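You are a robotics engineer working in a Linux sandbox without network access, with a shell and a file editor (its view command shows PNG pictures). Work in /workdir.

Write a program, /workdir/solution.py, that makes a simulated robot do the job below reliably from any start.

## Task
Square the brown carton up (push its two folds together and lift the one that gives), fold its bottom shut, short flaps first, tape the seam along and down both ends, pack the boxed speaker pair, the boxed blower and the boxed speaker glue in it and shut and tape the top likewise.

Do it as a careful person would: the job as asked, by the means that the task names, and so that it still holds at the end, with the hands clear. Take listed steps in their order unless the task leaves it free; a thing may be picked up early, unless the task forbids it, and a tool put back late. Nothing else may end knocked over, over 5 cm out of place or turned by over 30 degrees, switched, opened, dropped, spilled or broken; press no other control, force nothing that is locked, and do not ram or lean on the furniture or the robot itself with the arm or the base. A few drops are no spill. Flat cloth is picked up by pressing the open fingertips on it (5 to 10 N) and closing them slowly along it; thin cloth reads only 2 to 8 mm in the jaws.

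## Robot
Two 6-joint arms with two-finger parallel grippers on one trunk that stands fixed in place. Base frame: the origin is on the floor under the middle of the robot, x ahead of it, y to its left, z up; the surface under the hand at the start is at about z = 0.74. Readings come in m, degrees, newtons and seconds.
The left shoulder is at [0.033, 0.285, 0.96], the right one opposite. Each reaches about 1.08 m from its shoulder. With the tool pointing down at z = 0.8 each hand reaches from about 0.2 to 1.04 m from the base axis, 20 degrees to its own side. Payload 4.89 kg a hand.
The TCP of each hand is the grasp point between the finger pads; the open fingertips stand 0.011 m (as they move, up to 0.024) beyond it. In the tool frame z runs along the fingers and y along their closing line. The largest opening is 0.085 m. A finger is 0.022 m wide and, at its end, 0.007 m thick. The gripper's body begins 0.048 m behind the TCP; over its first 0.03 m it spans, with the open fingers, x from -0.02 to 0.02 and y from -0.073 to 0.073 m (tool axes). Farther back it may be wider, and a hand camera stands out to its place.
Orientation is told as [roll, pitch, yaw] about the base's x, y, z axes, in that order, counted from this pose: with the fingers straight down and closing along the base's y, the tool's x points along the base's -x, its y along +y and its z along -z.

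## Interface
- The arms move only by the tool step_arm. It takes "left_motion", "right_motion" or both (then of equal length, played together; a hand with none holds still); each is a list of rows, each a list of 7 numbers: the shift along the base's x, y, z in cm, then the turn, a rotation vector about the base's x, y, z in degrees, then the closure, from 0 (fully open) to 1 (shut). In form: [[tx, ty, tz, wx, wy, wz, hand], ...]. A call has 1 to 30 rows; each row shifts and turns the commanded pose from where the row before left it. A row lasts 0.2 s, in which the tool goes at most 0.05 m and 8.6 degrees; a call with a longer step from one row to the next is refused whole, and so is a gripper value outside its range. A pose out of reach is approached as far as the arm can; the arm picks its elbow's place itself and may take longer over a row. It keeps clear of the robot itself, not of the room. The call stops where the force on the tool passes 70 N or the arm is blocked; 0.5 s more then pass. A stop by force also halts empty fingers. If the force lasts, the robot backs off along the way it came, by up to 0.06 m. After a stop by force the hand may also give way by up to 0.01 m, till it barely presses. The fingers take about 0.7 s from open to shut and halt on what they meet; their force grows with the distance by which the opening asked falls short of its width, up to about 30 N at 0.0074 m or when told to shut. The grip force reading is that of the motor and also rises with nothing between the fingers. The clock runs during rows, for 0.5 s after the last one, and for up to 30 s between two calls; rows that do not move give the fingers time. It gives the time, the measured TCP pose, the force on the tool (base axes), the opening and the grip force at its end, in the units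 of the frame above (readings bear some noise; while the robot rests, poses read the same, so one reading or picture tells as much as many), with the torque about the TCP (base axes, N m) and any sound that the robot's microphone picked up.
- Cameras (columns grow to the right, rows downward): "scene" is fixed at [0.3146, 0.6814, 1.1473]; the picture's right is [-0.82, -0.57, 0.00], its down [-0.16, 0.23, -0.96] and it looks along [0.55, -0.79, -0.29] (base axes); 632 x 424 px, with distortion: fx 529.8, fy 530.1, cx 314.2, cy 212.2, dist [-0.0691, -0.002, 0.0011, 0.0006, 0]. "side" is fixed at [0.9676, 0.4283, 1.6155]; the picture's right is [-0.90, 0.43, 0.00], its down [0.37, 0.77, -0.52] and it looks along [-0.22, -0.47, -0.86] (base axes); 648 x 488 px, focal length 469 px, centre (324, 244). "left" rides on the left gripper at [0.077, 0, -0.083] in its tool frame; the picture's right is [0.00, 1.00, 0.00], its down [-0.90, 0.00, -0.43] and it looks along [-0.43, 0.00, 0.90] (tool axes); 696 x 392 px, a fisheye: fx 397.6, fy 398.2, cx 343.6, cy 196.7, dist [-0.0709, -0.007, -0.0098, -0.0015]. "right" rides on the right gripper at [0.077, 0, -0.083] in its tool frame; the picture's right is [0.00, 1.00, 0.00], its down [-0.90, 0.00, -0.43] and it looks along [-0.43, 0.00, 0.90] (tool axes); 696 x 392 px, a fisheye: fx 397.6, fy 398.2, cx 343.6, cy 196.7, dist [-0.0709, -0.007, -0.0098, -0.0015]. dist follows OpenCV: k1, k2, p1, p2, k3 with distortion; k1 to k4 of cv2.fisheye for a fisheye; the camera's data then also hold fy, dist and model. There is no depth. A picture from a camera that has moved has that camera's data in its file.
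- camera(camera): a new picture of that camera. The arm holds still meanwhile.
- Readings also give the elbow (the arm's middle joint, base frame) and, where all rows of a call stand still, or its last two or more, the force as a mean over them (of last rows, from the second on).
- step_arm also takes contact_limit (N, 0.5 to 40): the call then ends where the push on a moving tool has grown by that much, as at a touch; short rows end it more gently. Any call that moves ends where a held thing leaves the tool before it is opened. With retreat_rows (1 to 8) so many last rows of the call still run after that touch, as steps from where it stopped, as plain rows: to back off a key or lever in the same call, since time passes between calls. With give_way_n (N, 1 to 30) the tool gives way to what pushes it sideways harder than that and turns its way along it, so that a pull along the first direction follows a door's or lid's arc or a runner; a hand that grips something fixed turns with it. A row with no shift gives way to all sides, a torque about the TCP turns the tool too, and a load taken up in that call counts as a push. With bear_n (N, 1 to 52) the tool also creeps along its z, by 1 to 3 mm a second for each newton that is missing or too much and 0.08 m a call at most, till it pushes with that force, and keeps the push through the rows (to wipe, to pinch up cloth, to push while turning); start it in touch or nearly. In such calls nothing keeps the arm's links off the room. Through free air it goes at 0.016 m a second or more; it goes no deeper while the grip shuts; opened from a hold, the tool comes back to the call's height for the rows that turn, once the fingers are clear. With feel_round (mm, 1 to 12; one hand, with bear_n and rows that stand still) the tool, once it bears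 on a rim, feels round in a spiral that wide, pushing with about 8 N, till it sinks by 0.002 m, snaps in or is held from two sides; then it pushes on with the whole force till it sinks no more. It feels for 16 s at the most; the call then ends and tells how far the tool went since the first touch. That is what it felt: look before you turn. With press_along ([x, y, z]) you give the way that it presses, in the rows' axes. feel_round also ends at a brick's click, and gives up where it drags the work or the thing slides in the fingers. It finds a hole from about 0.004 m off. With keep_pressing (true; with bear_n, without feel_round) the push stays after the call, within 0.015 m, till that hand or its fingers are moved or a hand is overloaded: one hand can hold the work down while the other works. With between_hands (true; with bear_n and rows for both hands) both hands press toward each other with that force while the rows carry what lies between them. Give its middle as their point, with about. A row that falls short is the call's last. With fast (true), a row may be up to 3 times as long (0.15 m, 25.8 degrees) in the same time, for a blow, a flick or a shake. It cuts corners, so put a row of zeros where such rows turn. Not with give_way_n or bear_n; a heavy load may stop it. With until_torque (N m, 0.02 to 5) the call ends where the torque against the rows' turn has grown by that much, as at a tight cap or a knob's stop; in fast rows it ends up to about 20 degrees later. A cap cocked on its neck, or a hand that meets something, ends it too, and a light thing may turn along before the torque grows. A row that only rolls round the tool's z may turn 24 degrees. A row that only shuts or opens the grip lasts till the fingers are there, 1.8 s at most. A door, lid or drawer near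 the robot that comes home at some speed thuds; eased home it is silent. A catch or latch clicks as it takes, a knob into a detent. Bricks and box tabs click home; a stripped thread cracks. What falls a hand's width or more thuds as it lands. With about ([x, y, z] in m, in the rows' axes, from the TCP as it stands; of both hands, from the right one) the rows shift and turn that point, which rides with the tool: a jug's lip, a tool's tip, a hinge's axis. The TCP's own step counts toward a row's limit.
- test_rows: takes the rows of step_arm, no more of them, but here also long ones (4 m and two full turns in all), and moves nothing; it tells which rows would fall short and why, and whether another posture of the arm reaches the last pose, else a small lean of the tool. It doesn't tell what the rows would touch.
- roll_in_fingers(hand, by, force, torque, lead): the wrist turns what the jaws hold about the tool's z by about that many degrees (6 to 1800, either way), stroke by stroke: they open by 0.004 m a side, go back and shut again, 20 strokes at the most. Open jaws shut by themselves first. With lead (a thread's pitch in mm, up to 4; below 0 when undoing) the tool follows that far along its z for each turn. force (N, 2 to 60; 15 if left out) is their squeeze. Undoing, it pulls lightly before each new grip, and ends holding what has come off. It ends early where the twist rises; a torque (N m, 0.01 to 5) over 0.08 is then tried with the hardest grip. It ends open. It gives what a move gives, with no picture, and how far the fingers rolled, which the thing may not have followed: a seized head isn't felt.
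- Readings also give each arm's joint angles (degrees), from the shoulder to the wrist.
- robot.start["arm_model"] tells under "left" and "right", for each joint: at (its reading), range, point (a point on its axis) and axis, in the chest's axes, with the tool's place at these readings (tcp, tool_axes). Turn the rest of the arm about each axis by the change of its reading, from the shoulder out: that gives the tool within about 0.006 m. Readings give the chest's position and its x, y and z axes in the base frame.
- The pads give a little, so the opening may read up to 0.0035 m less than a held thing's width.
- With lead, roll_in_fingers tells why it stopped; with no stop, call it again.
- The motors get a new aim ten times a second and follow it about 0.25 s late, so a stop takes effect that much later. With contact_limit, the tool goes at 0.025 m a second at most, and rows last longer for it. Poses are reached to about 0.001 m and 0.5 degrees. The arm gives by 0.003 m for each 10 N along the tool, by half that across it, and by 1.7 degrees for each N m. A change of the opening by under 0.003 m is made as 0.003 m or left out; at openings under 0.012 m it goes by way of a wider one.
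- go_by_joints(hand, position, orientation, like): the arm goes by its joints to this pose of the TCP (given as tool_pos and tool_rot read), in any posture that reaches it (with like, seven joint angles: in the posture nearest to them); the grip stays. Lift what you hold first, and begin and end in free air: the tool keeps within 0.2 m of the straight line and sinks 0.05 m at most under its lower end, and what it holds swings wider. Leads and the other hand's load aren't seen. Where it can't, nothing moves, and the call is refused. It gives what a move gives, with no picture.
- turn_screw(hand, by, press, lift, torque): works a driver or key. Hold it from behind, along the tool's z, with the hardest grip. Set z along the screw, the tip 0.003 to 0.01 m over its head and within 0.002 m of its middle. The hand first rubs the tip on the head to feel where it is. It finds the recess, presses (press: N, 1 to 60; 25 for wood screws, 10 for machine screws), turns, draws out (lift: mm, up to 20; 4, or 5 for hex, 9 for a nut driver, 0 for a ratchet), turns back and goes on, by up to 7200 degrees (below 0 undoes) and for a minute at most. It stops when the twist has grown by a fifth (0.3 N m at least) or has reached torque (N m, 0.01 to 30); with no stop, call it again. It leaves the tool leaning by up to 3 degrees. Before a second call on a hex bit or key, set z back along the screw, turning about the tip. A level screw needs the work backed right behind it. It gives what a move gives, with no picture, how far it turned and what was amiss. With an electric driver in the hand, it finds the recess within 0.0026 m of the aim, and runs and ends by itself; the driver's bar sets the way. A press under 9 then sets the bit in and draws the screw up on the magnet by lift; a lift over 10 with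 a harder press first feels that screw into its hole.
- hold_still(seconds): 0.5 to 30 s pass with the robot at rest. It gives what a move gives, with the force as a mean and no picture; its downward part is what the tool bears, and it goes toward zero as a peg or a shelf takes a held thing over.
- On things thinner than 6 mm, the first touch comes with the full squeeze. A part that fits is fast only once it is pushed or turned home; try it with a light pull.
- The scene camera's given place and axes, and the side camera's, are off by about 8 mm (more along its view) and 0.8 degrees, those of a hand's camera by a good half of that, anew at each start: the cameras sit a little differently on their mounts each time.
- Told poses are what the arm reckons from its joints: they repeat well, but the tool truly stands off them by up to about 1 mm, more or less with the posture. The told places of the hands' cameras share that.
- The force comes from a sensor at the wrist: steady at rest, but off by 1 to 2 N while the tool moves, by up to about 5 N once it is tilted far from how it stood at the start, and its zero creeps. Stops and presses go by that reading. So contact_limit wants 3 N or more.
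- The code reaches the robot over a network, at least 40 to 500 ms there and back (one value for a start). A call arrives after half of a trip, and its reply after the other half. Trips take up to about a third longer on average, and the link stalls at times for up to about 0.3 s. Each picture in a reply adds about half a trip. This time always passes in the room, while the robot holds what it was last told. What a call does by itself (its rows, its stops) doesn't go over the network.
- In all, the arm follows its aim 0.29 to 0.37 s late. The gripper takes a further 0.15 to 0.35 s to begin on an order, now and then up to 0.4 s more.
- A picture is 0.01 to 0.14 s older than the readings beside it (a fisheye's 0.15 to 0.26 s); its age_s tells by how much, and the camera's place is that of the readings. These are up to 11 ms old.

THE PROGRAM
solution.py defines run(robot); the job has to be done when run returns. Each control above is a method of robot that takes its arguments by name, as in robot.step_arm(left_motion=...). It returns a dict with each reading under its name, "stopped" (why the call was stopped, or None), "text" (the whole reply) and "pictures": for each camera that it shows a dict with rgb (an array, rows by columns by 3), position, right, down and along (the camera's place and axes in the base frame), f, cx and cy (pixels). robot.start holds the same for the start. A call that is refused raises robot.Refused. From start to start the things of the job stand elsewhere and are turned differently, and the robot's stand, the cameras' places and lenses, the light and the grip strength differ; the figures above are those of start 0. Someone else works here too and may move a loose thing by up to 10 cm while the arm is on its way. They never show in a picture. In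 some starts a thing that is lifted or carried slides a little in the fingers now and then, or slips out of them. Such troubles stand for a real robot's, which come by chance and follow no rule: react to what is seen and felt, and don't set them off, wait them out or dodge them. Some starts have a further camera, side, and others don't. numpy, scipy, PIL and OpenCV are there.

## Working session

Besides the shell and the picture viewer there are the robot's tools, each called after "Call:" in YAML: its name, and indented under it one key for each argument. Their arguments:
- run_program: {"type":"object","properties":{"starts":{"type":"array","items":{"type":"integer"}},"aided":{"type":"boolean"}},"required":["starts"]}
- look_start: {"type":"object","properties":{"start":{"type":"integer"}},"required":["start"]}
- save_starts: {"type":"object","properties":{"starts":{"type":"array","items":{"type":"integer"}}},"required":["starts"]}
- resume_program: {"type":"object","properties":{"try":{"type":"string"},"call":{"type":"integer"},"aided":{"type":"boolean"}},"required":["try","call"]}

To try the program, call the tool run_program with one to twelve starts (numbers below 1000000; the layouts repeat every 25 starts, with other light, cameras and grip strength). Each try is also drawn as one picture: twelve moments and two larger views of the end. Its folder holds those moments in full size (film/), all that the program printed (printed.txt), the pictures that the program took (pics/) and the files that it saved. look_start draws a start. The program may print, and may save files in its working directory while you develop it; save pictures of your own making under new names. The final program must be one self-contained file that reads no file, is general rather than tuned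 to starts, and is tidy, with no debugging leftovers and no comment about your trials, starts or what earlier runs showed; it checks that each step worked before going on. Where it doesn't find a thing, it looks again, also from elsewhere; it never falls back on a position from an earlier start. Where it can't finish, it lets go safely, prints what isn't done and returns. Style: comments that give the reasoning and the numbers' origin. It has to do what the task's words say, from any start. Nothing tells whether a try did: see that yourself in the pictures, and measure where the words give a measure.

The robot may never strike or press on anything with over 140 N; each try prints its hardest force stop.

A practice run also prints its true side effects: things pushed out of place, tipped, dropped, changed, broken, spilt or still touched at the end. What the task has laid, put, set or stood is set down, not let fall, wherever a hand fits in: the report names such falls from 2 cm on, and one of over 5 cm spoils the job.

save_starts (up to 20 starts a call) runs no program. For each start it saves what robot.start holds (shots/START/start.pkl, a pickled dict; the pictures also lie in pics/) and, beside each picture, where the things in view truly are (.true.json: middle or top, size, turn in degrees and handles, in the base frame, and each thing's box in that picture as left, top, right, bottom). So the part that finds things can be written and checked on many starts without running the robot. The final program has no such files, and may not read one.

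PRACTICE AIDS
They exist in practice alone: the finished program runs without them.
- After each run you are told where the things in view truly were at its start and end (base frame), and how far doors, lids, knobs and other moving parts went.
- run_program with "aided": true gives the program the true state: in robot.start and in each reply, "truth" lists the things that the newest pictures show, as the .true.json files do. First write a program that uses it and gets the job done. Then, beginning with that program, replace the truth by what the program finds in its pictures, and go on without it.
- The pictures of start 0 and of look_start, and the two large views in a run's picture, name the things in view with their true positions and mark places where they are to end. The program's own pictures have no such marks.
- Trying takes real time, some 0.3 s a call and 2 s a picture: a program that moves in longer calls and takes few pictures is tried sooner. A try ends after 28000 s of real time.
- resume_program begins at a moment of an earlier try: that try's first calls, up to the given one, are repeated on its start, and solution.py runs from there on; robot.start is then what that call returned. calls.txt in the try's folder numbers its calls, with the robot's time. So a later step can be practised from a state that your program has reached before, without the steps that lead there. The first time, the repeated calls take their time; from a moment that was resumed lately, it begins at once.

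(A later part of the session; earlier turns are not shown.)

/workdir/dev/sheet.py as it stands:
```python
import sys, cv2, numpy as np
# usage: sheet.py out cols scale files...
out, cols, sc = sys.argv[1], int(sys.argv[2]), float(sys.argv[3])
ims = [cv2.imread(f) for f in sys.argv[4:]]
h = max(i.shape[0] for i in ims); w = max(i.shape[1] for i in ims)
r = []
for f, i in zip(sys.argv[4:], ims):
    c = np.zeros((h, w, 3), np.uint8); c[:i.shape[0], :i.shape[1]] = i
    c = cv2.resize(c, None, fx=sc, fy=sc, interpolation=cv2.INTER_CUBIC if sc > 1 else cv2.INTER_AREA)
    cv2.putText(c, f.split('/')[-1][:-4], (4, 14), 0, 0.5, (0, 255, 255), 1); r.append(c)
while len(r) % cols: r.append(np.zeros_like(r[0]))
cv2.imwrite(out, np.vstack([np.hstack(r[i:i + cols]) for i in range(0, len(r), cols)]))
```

Call:
resume_program:
  try: "028_start24"
  call: 173
  aided: true

```text
start 24: the program ran to its end; ended at 364 s after 37 calls; force stops 0; side effects: spares carton back bottom is still touched; spares carton front bottom is still touched; spares gun is still touched; picture: runs/029_start24/film.png
truly, at the start (base frame, m): brown carton middle [0.704, -0.16, 0.742], turned -90.0 degrees; boxed speaker pair middle [0.946, -0.048, 0.755], turned -102.0 degrees; brown carton inside top [0.659, -0.16, 0.818], turned -90.0 degrees; boxed blower middle [0.713, 0.082, 0.755], turned -160.0 degrees; boxed speaker glue middle [0.812, 0.091, 0.758], turned -96.0 degrees; brown carton right bottom flap middle [0.619, -0.345, 0.744], turned to -0.0 degrees (shut 90.0, open 0.0); brown carton back bottom flap middle [0.615, -0.31, 0.751], turned to 0.0 degrees (shut 90.0, open 0.0); brown carton back wall middle [0.704, -0.31, 0.751], turned to 178.0 degrees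 (shut 90.0, open 0.0); brown carton back top flap middle [0.793, -0.31, 0.751], turned to 0.0 degrees (shut 90.0, open 0.0); red tape gun middle [0.818, -0.589, 0.769], turned 13.0 degrees; brown carton front bottom flap middle [0.615, -0.16, 0.742], turned to 0.0 degrees (shut 90.0, open 0.0); brown carton left bottom flap middle [0.619, -0.125, 0.748], turned to 0.0 degrees (shut 90.0, open 0.0); brown carton left wall middle [0.704, -0.125, 0.748], turned to 2.0 degrees (shut 90.0, open 0.0); brown carton front top flap middle [0.793, -0.16, 0.742], turned to 0.0 degrees (shut 90.0, open 0.0); brown carton left top flap middle [0.789, -0.125, 0.748], turned to 0.0 degrees (shut 90.0, open 0.0)
truly, at the end (base frame, m): brown carton middle [0.675, -0.198, 0.866], turned -44.0 degrees; boxed speaker pair middle [0.946, -0.048, 0.755], turned -102.0 degrees; brown carton inside top [0.729, -0.143, 0.911], turned -44.0 degrees; boxed blower middle [0.713, 0.085, 0.755], turned -161.0 degrees; boxed speaker glue middle [0.812, 0.091, 0.758], turned -96.0 degrees; brown carton left bottom flap middle [0.677, -0.095, 0.912], turned to 92.3 degrees (shut 90.0, open 0.0); brown carton front bottom flap middle [0.702, -0.171, 0.917], turned to 90.2 degrees (shut 90.0, open 0.0); brown carton back bottom flap middle [0.76, -0.12, 0.917], turned to 90.3 degrees (shut 90.0, open 0.0); red tape gun middle [0.812, -0.225, 1.078], turned 144.0 degrees; brown carton left wall middle [0.651, -0.067, 0.866], turned to 87.5 degrees (shut 90.0, open 0.0); brown carton back wall middle [0.787, -0.092, 0.866], turned to 92.5 degrees (shut 90.0, open 0.0); brown carton left top flap middle [0.651, -0.067, 0.782], turned to 0.0 degrees (shut 90.0, open 0.0); brown carton right wall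 middle [0.812, -0.223, 0.866], turned to 87.5 degrees (shut 90.0, open 0.0); brown carton front top flap middle [0.676, -0.198, 0.778], turned to 1.0 degrees (shut 90.0, open 0.0); brown carton back top flap middle [0.786, -0.092, 0.778], turned to 0.7 degrees (shut 90.0, open 0.0)
truly, parts that move: brown carton right bottom flap turns from 90 (shut) to 0 (open) degrees: -0 at the start, -0 to 90 on the way, 90 at the end; brown carton back bottom flap turns from 90 (shut) to 0 (open) degrees: 0 at the start, 0 to 90.3 on the way, 90.3 at the end; brown carton back wall turns from 90 (shut) to 0 (open) degrees: 178 at the start, 92.5 to 178 on the way, 92.5 at the end; brown carton back top flap turns from 90 (shut) to 0 (open) degrees: 0 at the start, 0 to 0.7 on the way, 0.7 at the end; brown carton front bottom flap turns from 90 (shut) to 0 (open) degrees: 0 at the start, 0 to 90.2 on the way, 90.2 at the end; brown carton left bottom flap turns from 90 (shut) to 0 (open) degrees: 0 at the start, 0 to 92.3 on the way, 92.3 at the end; brown carton left wall turns from 90 (shut) to 0 (open) degrees: 2 at the start, 2 to 87.5 on the way, 87.5 at the end; brown carton front top flap turns from 90 (shut) to 0 (open) degrees: 0 at the start, 0 to 1.3 on the way, 1 at the end
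0.145 -0.055 -30 F [ 0.6  0.5 -4.2] T [ 0.01 -0.11  0.04] FL [ 0. -0.  9.] [0.676, -0.199, 0.866] 89.8 [] [] 
0.128 -0.055 -30 F [ 0.9  0.6 -4. ] T [-0.01 -0.11  0.07] FL [ 0. -0. 10.] [0.676, -0.199, 0.866] 89.9 [] [] 
0.124 -0.055 -30 F [ 3.1  0.4 -4.9] T [ 0.04 -0.42  0.12] FL [ 0. -0. 10.] [0.676, -0.199, 0.866] 89.9 [] [] 
0.120 -0.055 -30 F [ 5.9  0.5 -3.6] T [ 0.02 -0.76  0.09] FL [-1. -1.  9.] [0.676, -0.199, 0.866] 89.9 [] [] 
0.116 -0.055 -30 F [ 7.   1.1 -3.7] T [ 0.01 -0.99  0.04] FL [-3. -0.  9.] [0.675, -0.198, 0.866] 89.9 [] [] 
0.116 -0.040 -30 F [ 5.9  0.5 -4.6] T [-0.03 -0.98  0.07] FL [-3. -0.  9.] [0.675, -0.198, 0.866] 89.9 ['heard: rip'] [] 
0.116 -0.020 -30 F [ 6.2  0.3 -4.9] T [-0.   -0.95  0.12] FL [-3. -0.  9.] [0.675, -0.198, 0.866] 89.9 ['heard: rip'] [] 
0.116 -0.003 -30 F [ 5.3  0.7 -5.5] T [ 0.08 -0.98 -0.04] FL [-3. -0.  9.] [0.675, -0.198, 0.866] 89.9 ['heard: rip'] [] 
0.116 0.007 -20 F [ 3.9  0.4 -3.7] T [ 0.04 -0.34  0.14] FL [-2. -0.  9.] [0.675, -0.198, 0.866] 89.9 ['heard: rip'] [] 
0.110 0.010 -10 F [ 5.7 -0.1 -0.5] T [ 0.15 -0.56  0.04] FL [-2. -1.  9.] [0.675, -0.198, 0.866] 89.9 [] [] 
0.100 0.010 -10 F [1.  1.  1.7] T [0.2  0.42 0.01] FL [-1. -0.  8.] [0.675, -0.198, 0.866] 90.2 [] [] 
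0.080 0.010 -10 F [2.2 0.3 2.7] T [0.11 0.39 0.09] FL [-2. -1.  8.] [0.675, -0.198, 0.866] 90.2 ['heard: rip'] [] 
0.060 0.010 -10 F [ 2.3 -0.2  2.2] T [0.06 0.37 0.13] FL [-2. -1.  9.] [0.675, -0.198, 0.866] 90.2 ['heard: rip'] [] 
0.040 0.010 -10 F [2.5 0.3 2. ] T [0.11 0.42 0.15] FL [-2. -0.  8.] [0.675, -0.198, 0.866] 90.2 ['heard: rip'] [] 
0.040 0.030 -10 F [ 0.7 -0.  -5.3] T [0.18 0.04 0.02] FL [-2. -0.  9.] [0.675, -0.198, 0.866] 90.2 [] []
```

```bash
cd /workdir; python dev/sheet.py tmp/a.png 2 1.1 runs/029_start24/{b,d,cl,dl}.png
```

```text
(no output)
```

View /workdir/tmp/a.png

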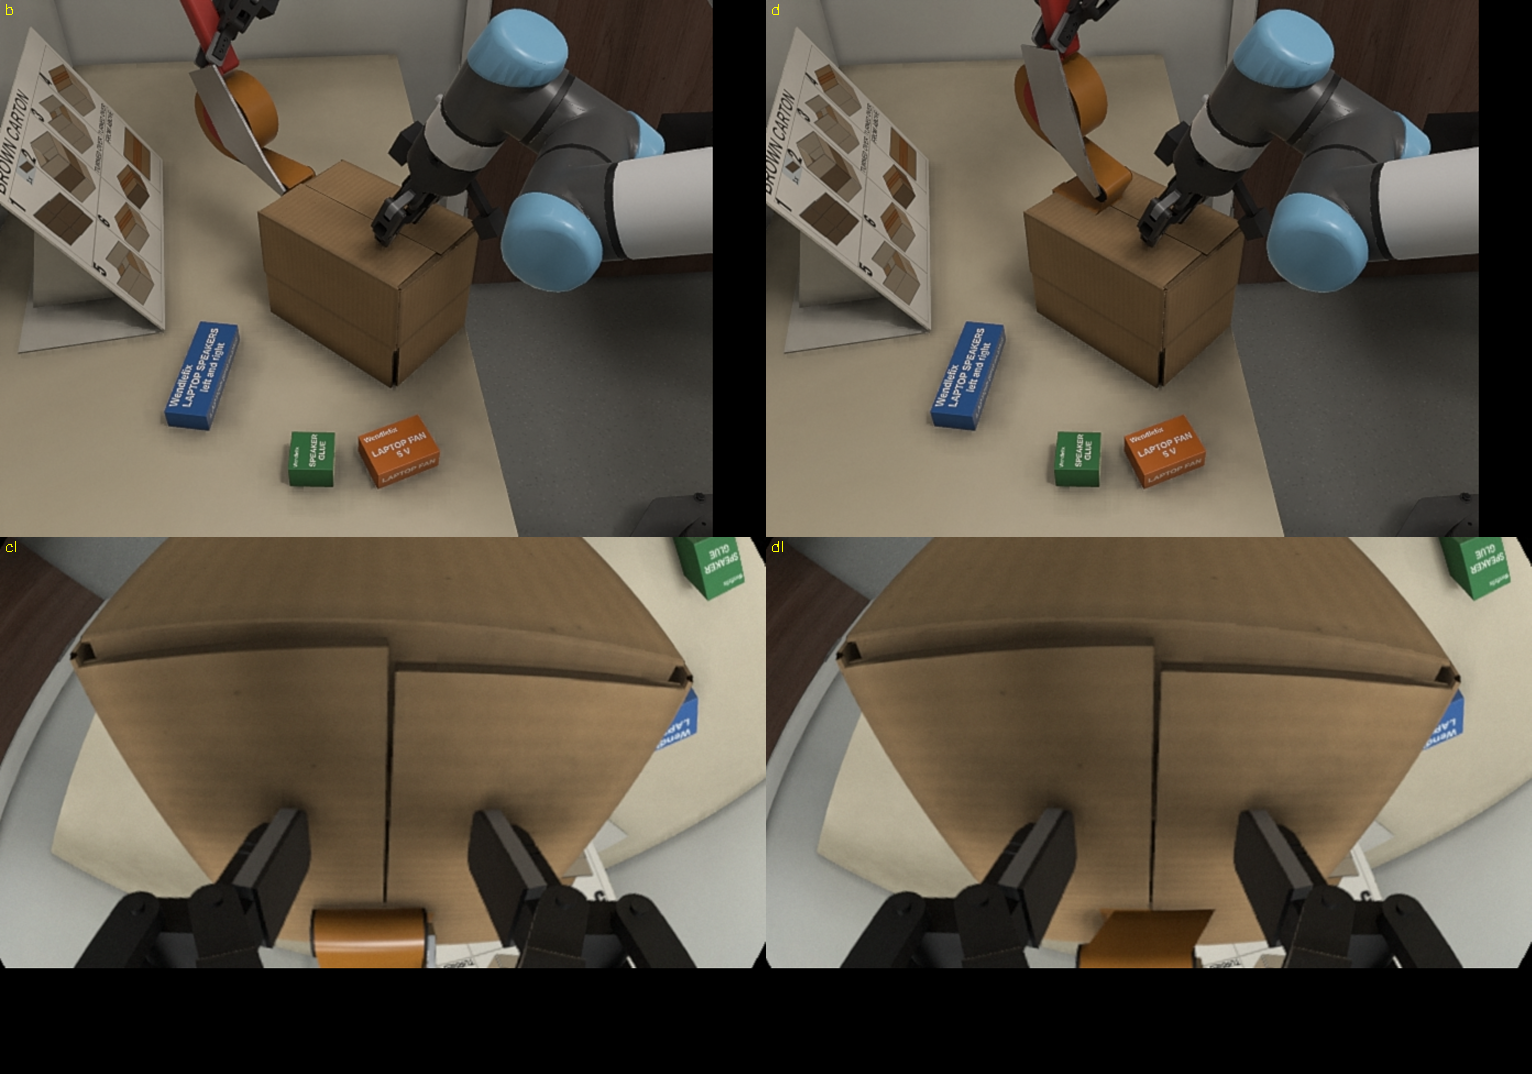

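```bash
cd /workdir && ls dev runs | head -100 && cat dev/lib1.py dev/cam.py dev/gun.py dev/ops.py
```

```text
dev:
cam.py
e1.py
e10.py
e11.py
e12.py
e2.py
e3.py
e4.py
e5.py
e6.py
e7.py
e8.py
e9.py
gun.py
kin.py
l.py
lib0.py
lib1.py
ops.py
sheet.py

runs:
003_start1
004_start24
005_start24
006_start24
007_start24
008_start24
009_start24
010_start24
011_start24
012_start24
013_start24
014_start24
015_start24
016_start24
017_start24
018_start24
019_start24
020_start24
021_start24
022_start24
023_start24
024_start24
025_start24
026_start24
027_start24
028_start24
029_start24
import numpy as np, cv2, pickle, json, math
from collections import namedtuple
from scipy.spatial.transform import Rotation as Rot

X, Y, Z = np.eye(3)
R0 = np.diag([-1.0, 1.0, -1.0])
HANDS = ('left', 'right')
SIDE = {'left': 1, 'right': -1}
def A(*v): return np.array(v, float)
def rpy_to_R(r): return Rot.from_euler('xyz', r, degrees=True).as_matrix() @ R0
def R_to_rpy(R): return Rot.from_matrix(R @ R0).as_euler('xyz', degrees=True)
def unit(v):
    v = np.asarray(v, float); return v / np.linalg.norm(v)
def rot(axis, deg): return Rot.from_rotvec(unit(axis) * np.radians(deg)).as_matrix()
def turn_between(R, R1): return Rot.from_matrix(R1 @ R.T).as_rotvec(degrees=True)
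def sin(a): return math.sin(math.radians(a))
def cos(a): return math.cos(math.radians(a))
def atan2(y, x): return math.degrees(math.atan2(y, x))
def tool_R(z, y=None, x=None):
    z = unit(z)
    if y is not None:
        y = np.asarray(y, float); y = unit(y - z * (y @ z)); x = np.cross(y, z)
    else:
        x = np.asarray(x, float); x = unit(x - z * (x @ z)); y = np.cross(z, x)
    return np.column_stack([x, y, z])
MIRROR = np.diag([1.0, -1.0, 1.0])
def wrist_angles(hand, p, R):
    """heading, pitch, swing, spin of the arm, and how far its wrist is from the shoulder"""
    if hand == 'left': p, R = MIRROR @ p, MIRROR @ R @ MIRROR
    z = R[:, 2]; w = p - 0.242 * z - A(0.06, -0.42, 0.96)
    head = atan2(w[1], w[0]) - math.degrees(math.asin(min(1, 0.134 / math.hypot(w[0], w[1]))))
    e, n = A(cos(head), sin(head), 0), A(-sin(head), cos(head), 0)
    a = unit(np.cross(z, n))
    spin = atan2(np.cross(-a, R[:, 0]) @ z, -a @ R[:, 0])
    w1 = w - 0.1 * a
    return A(head, atan2(-a[2], a @ e), math.degrees(math.acos(z @ n)), spin), math.hypot(w1 @ e, w1[2])
def wrist_R(hand, q):
    R = rot(Z, q[0]) @ rot(Y, q[1]) @ rot(X, 90 - q[2]) @ R0 @ rot(Z, q[3])
    return MIRROR @ R @ MIRROR if hand == 'left' else R

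Pose = namedtuple('Pose', 'p R w rows', defaults=(None, None, None, 1))
class Bot:
    def __init__(s, robot):
        s.r = robot; s.last = robot.start; s.truth = {}
        s.take(robot.start)
        s.cmd = {h: Pose(s.pos(h), s.R(h), 0.0 if s.last[h + '_grasp_force'] > 10 else min(0.085, s.last[h + '_width'])) for h in HANDS}
    def sync(s, h): s.cmd[h] = Pose(s.pos(h), s.R(h), s.cmd[h].w)
    def P(s, h): return s.cmd[h].p.copy()
    def take(s, rep):
        if 'left_tool_pos' in rep: s.last = rep
        for th in rep.get('truth') or []: s.truth[th['name']] = th
        return rep
    def pos(s, h): return np.array(s.last[h + '_tool_pos'], float)
    def R(s, h): return rpy_to_R(s.last[h + '_tool_rot'])
    def F(s, h): return np.array(s.last[h + '_wrist_force'], float)
    def T(s, h): return np.array(s.last[h + '_wrist_torque'], float)
    def leg(s, h, a, b, n):
        rv = turn_between(a.R, b.R); ks = np.arange(1, n + 1) / n
        if np.linalg.norm(rv) > 40:
            qa, qb = wrist_angles(h, a.p, a.R)[0], wrist_angles(h, b.p, b.R)[0]
            Rs = [wrist_R(h, qa + (qb - qa) * k) for k in ks]
        else:
            Rs = [Rot.from_rotvec(rv * k, degrees=True).as_matrix() @ a.R for k in ks]
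        return [Pose(a.p + (b.p - a.p) * k, R, b.w) for k, R in zip(ks, Rs)]
    def need(s, h, a, b, step, turn):
        ang = np.linalg.norm(turn_between(a.R, b.R))
        if ang > 40:
            Rs = [a.R] + [x.R for x in s.leg(h, a, b, 10)]
            ang = 10.3 * max(np.linalg.norm(turn_between(u, v)) for u, v in zip(Rs, Rs[1:]))
        return max(b.rows, math.ceil(np.linalg.norm(b.p - a.p) / step - 1e-6), math.ceil(ang / turn - 1e-6))
    def move(s, left=None, right=None, step=0.045, turn=8.0, say=None, **kw):
        paths = {}
        for h, path in (('left', left), ('right', right)):
            if not path: continue
            pts = [s.cmd[h]]
            for wp in path:
                wp = Pose(*wp)
                pts.append(Pose(*[o if v is None else v for o, v in zip(pts[-1][:3], wp[:3])], wp.rows))
            paths[h] = pts
        need = {h: [s.need(h, a, b, step, turn) for a, b in zip(p, p[1:])] for h, p in paths.items()}
        if len(paths) == 2 and len(left) == len(right):
            need = dict.fromkeys(HANDS, list(np.maximum(need['left'], need['right'])))
        todo = {h: [x for a, b, n in zip(p, p[1:], need[h]) for x in s.leg(h, a, b, n)] for h, p in paths.items()}
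        n = max(len(t) for t in todo.values())
        for t in todo.values(): t += [t[-1]] * (n - len(t))
        i = 0
        while i < n:
            rows = {}
            for h, t in todo.items():
                pts = [s.cmd[h]] + t[i:i + 30]
                rows[h + '_motion'] = [[float(v) for v in (*(100 * (b.p - a.p)), *turn_between(a.R, b.R), 1 - b.w / 0.085)] for a, b in zip(pts, pts[1:])]
            rep = s.take(s.r.step_arm(**rows, **kw))
            j = min(n, i + 30)
            for h, t in todo.items():
                s.cmd[h] = t[j - 1]
                if rep['stopped'] or kw.get('bear_n') or kw.get('give_way_n'): s.sync(h)
                elif np.linalg.norm(t[j - 1].p - s.pos(h)) > 0.02 or np.linalg.norm(turn_between(t[j - 1].R, s.R(h))) > 10:
                    print('SHORT', h, t[j - 1].p.round(3), s.pos(h), [np.round(x, 3) for x in wrist_angles(h, *t[j - 1][:2])], heard(rep)); raise RuntimeError('short')
            if rep['stopped']:
                if 'contact_limit' not in kw: print('STOP', rep['stopped'][:150])
                break
            i = j
        if say is not None:
            print(say, 't=%.1f' % rep['clock'], 'stopped:', (rep['stopped'] or '')[:70], ' | '.join('%s p=%s r=%s F=%s w=%.4f g=%.0f' % (h, rep[h + '_tool_pos'], rep[h + '_tool_rot'], rep[h + '_wrist_force'], rep[h + '_width'], rep[h + '_grasp_force']) for h in todo))
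        return rep
    def both(s, poses, **kw): return s.move(left=[P['left'] for P in poses], right=[P['right'] for P in poses], **kw)
    def hold(s, t): return s.take(s.r.hold_still(seconds=t))
    def pic(s, cam, name=None):
        rep = s.take(s.r.camera(camera=cam))
        p = rep['pictures'][cam]
        if name:
            cv2.imwrite(name + '.png', p['rgb'][:, :, ::-1]); pickle.dump(p, open(name + '.pkl', 'wb'))
        return p
def heard(rep): return [l for l in rep['text'].split('\n') if not l.startswith(('left', 'right', 'chest', 'clock'))]

CAM_T = A(0.077, 0, -0.083)
CAM_AX = np.array([[0, 1, 0], [-0.9028, 0, -0.4301], [-0.4301, 0, 0.9028]]).T   # right, down, along in tool axes
def look_pose(eye, target, right):
    al = unit(np.asarray(target) - eye); r = np.asarray(right, float); r = unit(r - al * (r @ al))
    R = np.column_stack([r, np.cross(al, r), al]) @ CAM_AX.T
    R = Rot.from_matrix(R).as_matrix()
    return np.asarray(eye) - R @ CAM_T, R
def tip_len(w): return 0.0245 - 0.0135 * (w / 0.085) ** 2.2
TIP = A(0, 0, 0.0245)
def show(b, tag):
    T = b.truth; c = T['brown carton']
    def n(k): return '%4.0f' % T['brown carton ' + k]['now'] if 'brown carton ' + k in T else '   ?'
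    print('%-7s c=%s y%.0f t%.0f w%s b%s%s%s%s t%s%s%s%s FL%s FR%s' % (tag, c['centre'], c['yaw'], c['tilt'], n('left wall'),
          *[n(s + ' ' + e + ' flap') for e in ('bottom', 'top') for s in ('left', 'right', 'front', 'back')], b.F('left').round(0), b.F('right').round(0)))
def centre_of(b):
    T = b.truth
    return (A(*T['brown carton left wall']['centre']) + A(*T['brown carton right wall']['centre'])) / 2

class Cam:
    def __init__(s, p):
        s.rgb = p['rgb']; s.o = np.array(p['position'], float)
        s.M = Rot.from_matrix(np.column_stack([p['right'], p['down'], p['along']])).as_matrix()
        s.f = np.array([p['f'], p.get('fy', p['f'])]); s.c = np.array([p['cx'], p['cy']])
        s.model = p.get('model'); s.d = np.array(p.get('dist', [0] * 5), float)
        s.K = np.array([[s.f[0], 0, s.c[0]], [0, s.f[1], s.c[1]], [0, 0, 1]])
    def px(s, P):
        P = np.asarray(P, float); Q = (P - s.o) @ s.M
        if s.model == 'fisheye':
            r = np.hypot(Q[..., 0], Q[..., 1]) + 1e-12; t = np.arctan2(r, Q[..., 2]); t2 = np.minimum(t * t, 1.6)
            k = t * (1 + t2 * (s.d[0] + t2 * (s.d[1] + t2 * (s.d[2] + t2 * s.d[3])))) / r
            return Q[..., :2] * k[..., None] * s.f + s.c
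        zz = np.maximum(Q[..., 2], 1e-3); x = Q[..., 0] / zz; y = Q[..., 1] / zz; r2 = np.minimum(x * x + y * y, 1.5)
        k = 1 + r2 * (s.d[0] + r2 * (s.d[1] + r2 * s.d[4]))
        return np.stack([x * k + 2 * s.d[2] * x * y + s.d[3] * (r2 + 2 * x * x), y * k + s.d[2] * (r2 + 2 * y * y) + 2 * s.d[3] * x * y], -1) * s.f + s.c
    def ray(s, uv):
        uv = np.asarray(uv, float); sh = uv.shape[:-1]; uv = uv.reshape(-1, 1, 2)
        n = cv2.fisheye.undistortPoints(uv, s.K, s.d[:4]) if s.model == 'fisheye' else cv2.undistortPoints(uv, s.K, s.d)
        d = np.c_[n.reshape(-1, 2), np.ones(len(n))] @ s.M.T
        return (d / np.linalg.norm(d, axis=1)[:, None]).reshape(sh + (3,))
    def on_plane(s, uv, p0, n):
        d = s.ray(uv); return s.o + d * (((np.asarray(p0) - s.o) @ n) / (d @ n))[..., None]
    def plan(s, o, u, v, w, h, res):
        """The picture laid onto the plane o + i*res*u + j*res*v."""
        i, j = np.meshgrid(np.arange(w), np.arange(h))
        q = s.px(o + res * (i[..., None] * u + j[..., None] * v)).astype(np.float32)
        return cv2.remap(s.rgb, q[..., 0], q[..., 1], cv2.INTER_CUBIC)
ROLLER = A(0.1415, -0.0505, 0.0)
def pick_gun(b, alpha=0, ug=-0.043, dz=0.0):
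    g = b.truth['red tape gun']; c = A(*g['centre']); Rg = rot(Z, g['yaw'])
    Rl = rot(Y, -alpha) @ R0; pl = A(ug, -0.0175, dz)       # tool in the gun's frame
    p, R = c + Rg @ pl, Rg @ Rl
    b.move(right=[(A(*b.P('right')[:2], 0.98), None), (p - 0.10 * R[:, 2] - 0.01 * Rg[:, 0], R, 0.045), (p, R)])
    b.move(right=[(None, None, 0.0, 6)], say='grip')
    b.move(right=[(p + 0.03 * Z, R)], step=0.005)
    b.move(right=[(p + 0.2 * Z, R)], say='lift')
    return regrip(b)
def regrip(b):
    """in-hand pose from the truth: slip about the closing axis and along the pads"""
    g = b.truth['red tape gun']; R = b.R('right'); p = b.pos('right')
    v = R[:, 1]
    d = A(*g['centre']) - A(*g['handles'][0]); u = unit(d - v * (d @ v))
    Rg = np.column_stack([u, v, np.cross(u, v)])
    pl = Rg.T @ (p - A(*g['centre'])); Rl = Rg.T @ R
    print('in hand', pl.round(4), R_to_rpy(Rl).round(1))
    pl[1] = -0.0175
    return pl, Rl
def gun_pose(grip, roller, Rg):
    return roller + Rg @ (grip[0] - ROLLER), Rg @ grip[1]
def Gof(Q, phi): return Q @ rot(Y, -phi) @ np.column_stack([-Z, X, -Y])
def carry(b, c0, yaw0, c1, yaw1, p0, p1, top, lam=40, half=0.113):
    """yaw: of the squeeze line from the y axis"""
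    w = 0.06
    def pose(c, yaw, pitch, gap):
        out = {}; Q = rot(Z, yaw)
        for h, s in SIDE.items():
            R = Q @ rot(Y, -pitch) @ rot(X, -s * lam) @ rot(Z, -90 * s) @ R0
            out[h] = (c + s * (half + gap) * Q @ Y - R @ A(-0.011, 0, tip_len(w)), R, w)
        return out
    b.both([pose(c0 + 0.08 * Z, yaw0, p0, 0.05), pose(c0, yaw0, p0, 0.02)])
    b.both([pose(c0, yaw0, p0, 0.0)], step=0.005); show(b, 'touch')
    gap = 0
    for i in range(5):
        f = (b.F('left') - b.F('right')) @ rot(Z, yaw0) @ Y / 2
        if f > 7: break
        gap -= max(0.0007, (9 - f) / 6000)
        b.both([pose(c0, yaw0, p0, gap)], step=0.005)
    show(b, 'squeeze'); print(gap)
    up = A(c0[0], c0[1], top); dn = A(c1[0], c1[1], top)
    b.both([pose(up, yaw0, p0, gap)], step=0.02); show(b, 'up')
    b.both([pose(up + (dn - up) * k, yaw0 + (yaw1 - yaw0) * k, p0 + (p1 - p0) * k, gap) for k in np.linspace(0, 1, 16)[1:]]); show(b, 'turned')
    b.both([pose(c1 + 0.01 * Z, yaw1, p1, gap)], step=0.015)
    b.both([pose(c1, yaw1, p1, gap)], step=0.004); show(b, 'down')
    b.both([pose(c1, yaw1, p1, 0.01)], step=0.005)
    b.both([pose(c1, yaw1, p1, 0.04), pose(c1 + 0.1 * Z, yaw1, 40, 0.06)]); show(b, 'free')
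PARK = {'left': (A(0.6, 0.25, 1.08), R0), 'right': (A(0.6, -0.42, 1.08), R0)}
def short_flaps(b, c, Q):
    def pose(a, gap=0.0, r=0.06):
        out = {}; t = np.radians(a)
        for h, s in SIDE.items():
            e = -s
            R = Q @ rot(X, -s * 22) @ rot(Y, e * 10) @ rot(Z, -90 * s) @ R0
            d = A(-e * np.sin(t), 0, np.cos(t)); n = A(e * np.cos(t), 0, np.sin(t))
            tip = c + Q @ (e * 0.11 * X + r * d + n * (0.003 + gap + 0.008 * np.cos(t) + 0.004 * np.sin(t)))
            out[h] = (tip - R @ TIP, R, 0.0)
        return out
    P = pose(0, 0.02)
    b.both([{h: (v[0] + 0.05 * Z, v[1], 0.0) for h, v in P.items()}, P])
    for a in (0, 20, 40, 60, 75, 90):
        b.both([pose(a - 10 if a else 0), pose(a)], step=0.008); show(b, 'S%d' % a)
    b.pic('side', 's90')
    b.both([pose(a) for a in (80, 70, 60, 50, 40, 30)], step=0.01)
    b.both([pose(20, 0.0, 0.12)]); show(b, 'rel')
    for h, s in SIDE.items():
        o = 'right' if s > 0 else 'left'; e = -s; R = Q @ R0
        b.move(**{o: [PARK[o]]})
        def one(a, r=0.06):
            t = np.radians(a); d = A(-e * np.sin(t), 0, np.cos(t)); n = A(e * np.cos(t), 0, np.sin(t))
            return c + Q @ (e * 0.11 * X + r * d + n * (0.003 + 0.011 * abs(np.cos(t)))) - R @ TIP, R
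        b.move(**{h: [(one(50)[0] + 0.07 * Z, R), (one(50)[0] + 0.01 * Z, R)]})
        b.move(**{h: [one(a) for a in (50, 60, 70, 80, 90)]}, step=0.01); show(b, 'O90')
        for a in (110, 125, 135, 145):
            b.move(**{h: [one(a - 7), one(a)]}, step=0.01); show(b, 'O%d' % a)
        b.move(**{h: [one(a) for a in (135, 120, 105, 90, 75)] + [(one(75)[0] + 0.1 * Z,)]}, step=0.02); show(b, 'rel')
def frame_of(b):
    T = b.truth; d = A(*T['brown carton right wall']['centre']) - A(*T['brown carton left wall']['centre'])
    if d[0] - d[1] < 0: d = -d
    return rot(Z, atan2(d[1], d[0]))
def long_flaps(b, c, Q):
    def pose(a, gap=0.0, r=0.055):
        out = {}
        for h, s in SIDE.items():
            R = Q @ rot(X, -s * (15 if s > 0 else 35)) @ rot(Y, -25 if s > 0 else 0) @ R0
            d = A(0, -s * sin(a), cos(a)); n = A(0, s * cos(a), sin(a))
            tip = c + Q @ (s * 0.075 * Y + r * d + n * (0.003 + gap + 0.007 * cos(a) + 0.005 * sin(a)))
            out[h] = (tip - R @ TIP, R, 0.0)
        return out
    P = pose(0, 0.02)
    b.both([{h: (v[0] + 0.04 * Z, v[1], 0.0) for h, v in P.items()}, P])
    for a in (0, 10, 20, 30, 40, 50):
        b.both([pose(a)], step=0.008); show(b, 'L%d' % a)
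    b.pic('side', 'l50')
    return pose
def crease(b, h, c, Q, e, depth=0.028, wend=0.010):
    R = Q @ rot(Z, 90 if h == 'right' else -90) @ R0
    if abs(wrist_angles(h, c, R)[0][3]) > 100: R = rot(Z, 180) @ R
    def at(w, z, out=0.004): return c + Q @ X * e * (0.113 + out - w / 2) + (z + tip_len(w)) * Z, R, w
    b.move(**{h: [at(0.058, 0.085), at(0.058, 0.04)]})
    b.move(**{h: [at(0.058, -depth)]}, step=0.012); show(b, 'down')
    for w in (0.04, 0.025, wend):
        b.move(**{h: [at(w, -depth, 0.0) + (4,)]}); show(b, 'w%.3f' % b.last[h + '_width'])
    b.move(**{h: [at(0.058, -depth) + (5,)]}); show(b, 'open')
    b.move(**{h: [at(0.058, 0.085)]}, step=0.02); show(b, 'up')
```

```bash
cd /workdir && cat dev/e12.py dev/e10.py dev/e3.py dev/e8.py; cat shots/24/*.true.json 2>/dev/null | head -50; ls shots/24 shots/24/pics
```

```text
def run(robot):
    b = Bot(robot)
    b.pic('side')
    c = A(0.7315, -0.146, 0.917); Q = rot(Z, -44.1)
    grip = (A(-0.055, -0.0175, -0.006), rpy_to_R([0, -35.6, 0]))
    names = set(b.truth)
    F0 = [None]
    def go(x, z, phi, **kw):
        rep = b.move(right=[gun_pose(grip, c + Q @ A(x, 0, z), Gof(Q, phi))], **kw)
        rep2 = b.hold(0.5)
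        T = b.truth
        print('%.3f %.3f %d' % (x, z, phi), 'F', (Q.T @ b.F('right')).round(1), 'T', (Q.T @ b.T('right')).round(2), 'FL', (Q.T @ b.F('left')).round(0), T['brown carton']['centre'], T['brown carton front bottom flap']['now'], heard(rep), heard(rep2), set(b.truth) - names or '')
    go(0.145, -0.055, -30)
    for x in (0.128, 0.124, 0.12, 0.116): go(x, -0.055, -30, step=0.003)
    b.pic('side', 'a')
    for z in (-0.04, -0.02, -0.003): go(x, z, -30, step=0.005)
    b.pic('side', 'b')
    go(0.116, 0.007, -20, step=0.004, turn=3)
    go(0.11, 0.010, -10, step=0.004, turn=3)
    for x in (0.10, 0.08, 0.06, 0.04): go(x, 0.010, -10, step=0.005)
    b.pic('side', 'c'); b.pic('left', 'cl')
    go(0.04, 0.03, -10, step=0.005)
    b.pic('side', 'd'); b.pic('left', 'dl')
def run(robot):
    b = Bot(robot)
    b.pic('side')
    c = centre_of(b) + 0.051 * Z; Q = frame_of(b); print(c, atan2(Q[1, 0], Q[0, 0]))
    R = Q @ rot(Y, -25) @ R0; w = 0.06
    def at(z): return c + Q @ A(-0.055, 0, z) - R @ A(0.011, 0, tip_len(w)), R, w
    b.move(left=[at(0.09), at(0.06)])
    for z in (0.02, 0.005, 0.0, -0.002, -0.004):
        b.move(left=[at(z)], step=0.008); show(b, 'z%.3f' % z)
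    grip = pick_gun(b)
    b.move(right=[gun_pose(grip, c + Q @ A(0.2, 0, 0.0), Gof(Q, -15))])
    b.pic('side', 'a'); regrip(b); show(b, 'ready')
def square(b, amaxs=(80, 92, 100)):
    def ang(): return b.truth['brown carton left wall']['now']
    def st(tag):
        c = b.truth['brown carton']
        print('%-6s a=%.1f c=%s FL=%s FR=%s L=%s R=%s' % (tag, ang(), c['centre'][1:], b.F('left')[1:], b.F('right')[1:], b.pos('left')[1:], b.pos('right')[1:]))
    c = b.truth['brown carton']['centre']; cx = c[0]; yl = c[1] + 0.11; yr = yl - 0.37
    RL = RL0 = rot(Z, -90) @ R0; RR = rot(Z, 90) @ R0
    tL = tR = A(-0.011, 0, 0.0245)
    h = 0.741
    b.move(left=[(A(cx, yl + 0.006, 0.80) - RL @ tL, RL, 1.0), (A(cx, yl + 0.006, h + .003) - RL @ tL,), (A(cx, yl + 0.005, h) - RL @ tL, None, None, 3)],
           right=[(A(cx, yr - 0.006, 0.80) - RR @ tR, RR, 1.0), (A(cx, yr - 0.006, h + .003) - RR @ tR,), (A(cx, yr - 0.005, h) - RR @ tR, None, None, 3)])
    st('down')
    for i in range(14):
        f = (b.F('left')[1] - b.F('right')[1]) / 2
        if f > 37: break
        d = min(0.004, (40 - f) / 5000)
        b.move(left=[(b.P('left') - d * Y,)], right=[(b.P('right') + d * Y,)], step=0.002); st('push')
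    for i in range(4):
        b.move(right=[(b.P('right') + 0.005 * Z,)], step=0.002); st('lift')
    if ang() < 4: return
    def arc(a):
        d = 0.005 + 0.012 * min(1, a / 60)
        a = np.radians(a)
        return A(cx, yl - 0.22 - 0.15 * np.cos(a) - 0.003 * np.sin(a) + 0.002, 0.743 + 0.15 * np.sin(a) - 0.003 * np.cos(a) - 0.006) - RR @ tR
    b.move(left=[(A(cx, yl - 0.002, h) - RL @ tL, None, None, 4)], right=[(arc(18), None, None, 4)]); st('relax')
    b.move(right=[(arc(a),) for a in (25, 32, 39, 46, 53, 60)], step=0.01); st('arc60')
    RL = rot(X, -35) @ RL0
    b.move(left=[(A(cx, yl - 0.005, 0.754) - RL @ tL, RL)], step=0.01, turn=4); st('lean')
    a0 = 60
    for amax in amaxs:
        b.move(right=[(arc(a),) for a in np.linspace(a0, amax, 8)], step=0.01); st('arc%d' % amax)
        b.hold(1); st('hold')
        b.move(right=[(arc(a),) for a in np.linspace(amax, amax - 10, 3)], step=0.01); st('back10')
        a0 = amax - 20
        b.move(right=[(arc(a),) for a in np.linspace(amax - 10, a0, 3)], step=0.01); st('back20')
    b.move(right=[(arc(a),) for a in np.linspace(a0, 40, 8)], step=0.01); st('back')
    b.move(right=[(b.P('right') + A(0, -0.06, 0.08),)], left=[(b.P('left') + A(0, 0.04, 0.06),)], step=0.02)
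    state(b, 'released', ('side',), 's3')
def run(robot):
    b = Bot(robot)
    b.move(left=[(A(0.7, -0.04, 0.85), rot(Z, -90) @ R0, 1.0)], right=[(A(0.7, -0.43, 0.85), rot(Z, 90) @ R0, 1.0)])
    square(b)
def tip_len(w): return 0.0245 - 0.0135 * (w / 0.085) ** 2.2
def run(robot):
    b = Bot(robot)
    def ang(): return b.truth['brown carton left wall']['now']
    def st(tag):
        c = b.truth['brown carton']
        print('%-6s a=%.1f c=%s FL=%s FR=%s L=%s R=%s' % (tag, ang(), c['centre'][1:], b.F('left')[1:], b.F('right')[1:], b.pos('left')[1:], b.pos('right')[1:]))
    cx = 0.704
    RL = RL0 = rot(Z, -90) @ R0; tL = A(-0.011, 0, 0.0245)
    yl = b.truth['brown carton']['centre'][1] + 0.11
    RL = rot(X, -35) @ RL0
    w = 0.03
    def V(th, deep=0.0):
        lean = min(50, 90 - th / 2); t = np.radians(th); l = np.radians(lean)
        hinge = A(cx, yl - 0.22 - 0.15 * np.cos(t), 0.743 + 0.15 * np.sin(t))
        R = rot(X, lean) @ R0
        e = -R[:, 1]                       # from the upper to the lower fingertip
        n = A(0, -np.sin(t), -np.cos(t))    # the right wall's outward normal
        s = (0.003 - w * (e @ n) - 0.003 * n[2]) / n[1]
        U = hinge + A(0, s, 0.003)
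        return U + e * w / 2 + R[:, 2] * (deep - tip_len(w)), R, 1 - w / 0.085
    b.move(left=[(A(cx, yl + 0.02, 0.78) - RL @ tL, RL), (A(cx, yl + 0.002, 0.746) - RL @ tL, RL)], right=[V(45, -0.07), V(45, -0.02)], step=0.02); st('near')
    b.move(right=[V(45)], step=0.005); st('seat')
    for top in (120, 128, 135):
        a0 = int(ang())
        if a0 < 95:
            b.move(right=[V(a) for a in np.linspace(a0, 95, 8)], step=0.01); st('V95')
        b.move(right=[V(102, 0.002)], step=0.01); st('V102')
        b.move(left=[(b.P('left') + A(0, 0.06, 0),)], step=0.02); st('away')
        for a in np.linspace(102, top, 4)[1:]:
            b.move(right=[V(a, 0.002)], step=0.006); st('V%d' % a)
        b.pic('side', 'v%d' % top)
        b.move(right=[V(a, 0.001) for a in np.linspace(top, 90, 6)], step=0.01); st('V90')
        b.move(right=[V(a, -0.003) for a in np.linspace(90, 80, 3)], step=0.01); st('V80')
        b.move(right=[V(75, -0.05)], step=0.01); st('free')
        yl = b.truth['brown carton']['centre'][1] + 0.11
        b.move(left=[(A(cx, yl + 0.002, 0.746) - RL @ tL, RL)], right=[V(ang(), -0.03), V(ang())], step=0.01); st('seat')
shots/24:
pics
start.pkl

shots/24/pics:
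000_left.json
000_left.png
000_left.true.json
000_right.json
000_right.png
000_right.true.json
000_scene.json
000_scene.png
000_scene.true.json
000_side.json
000_side.png
000_side.true.json
```

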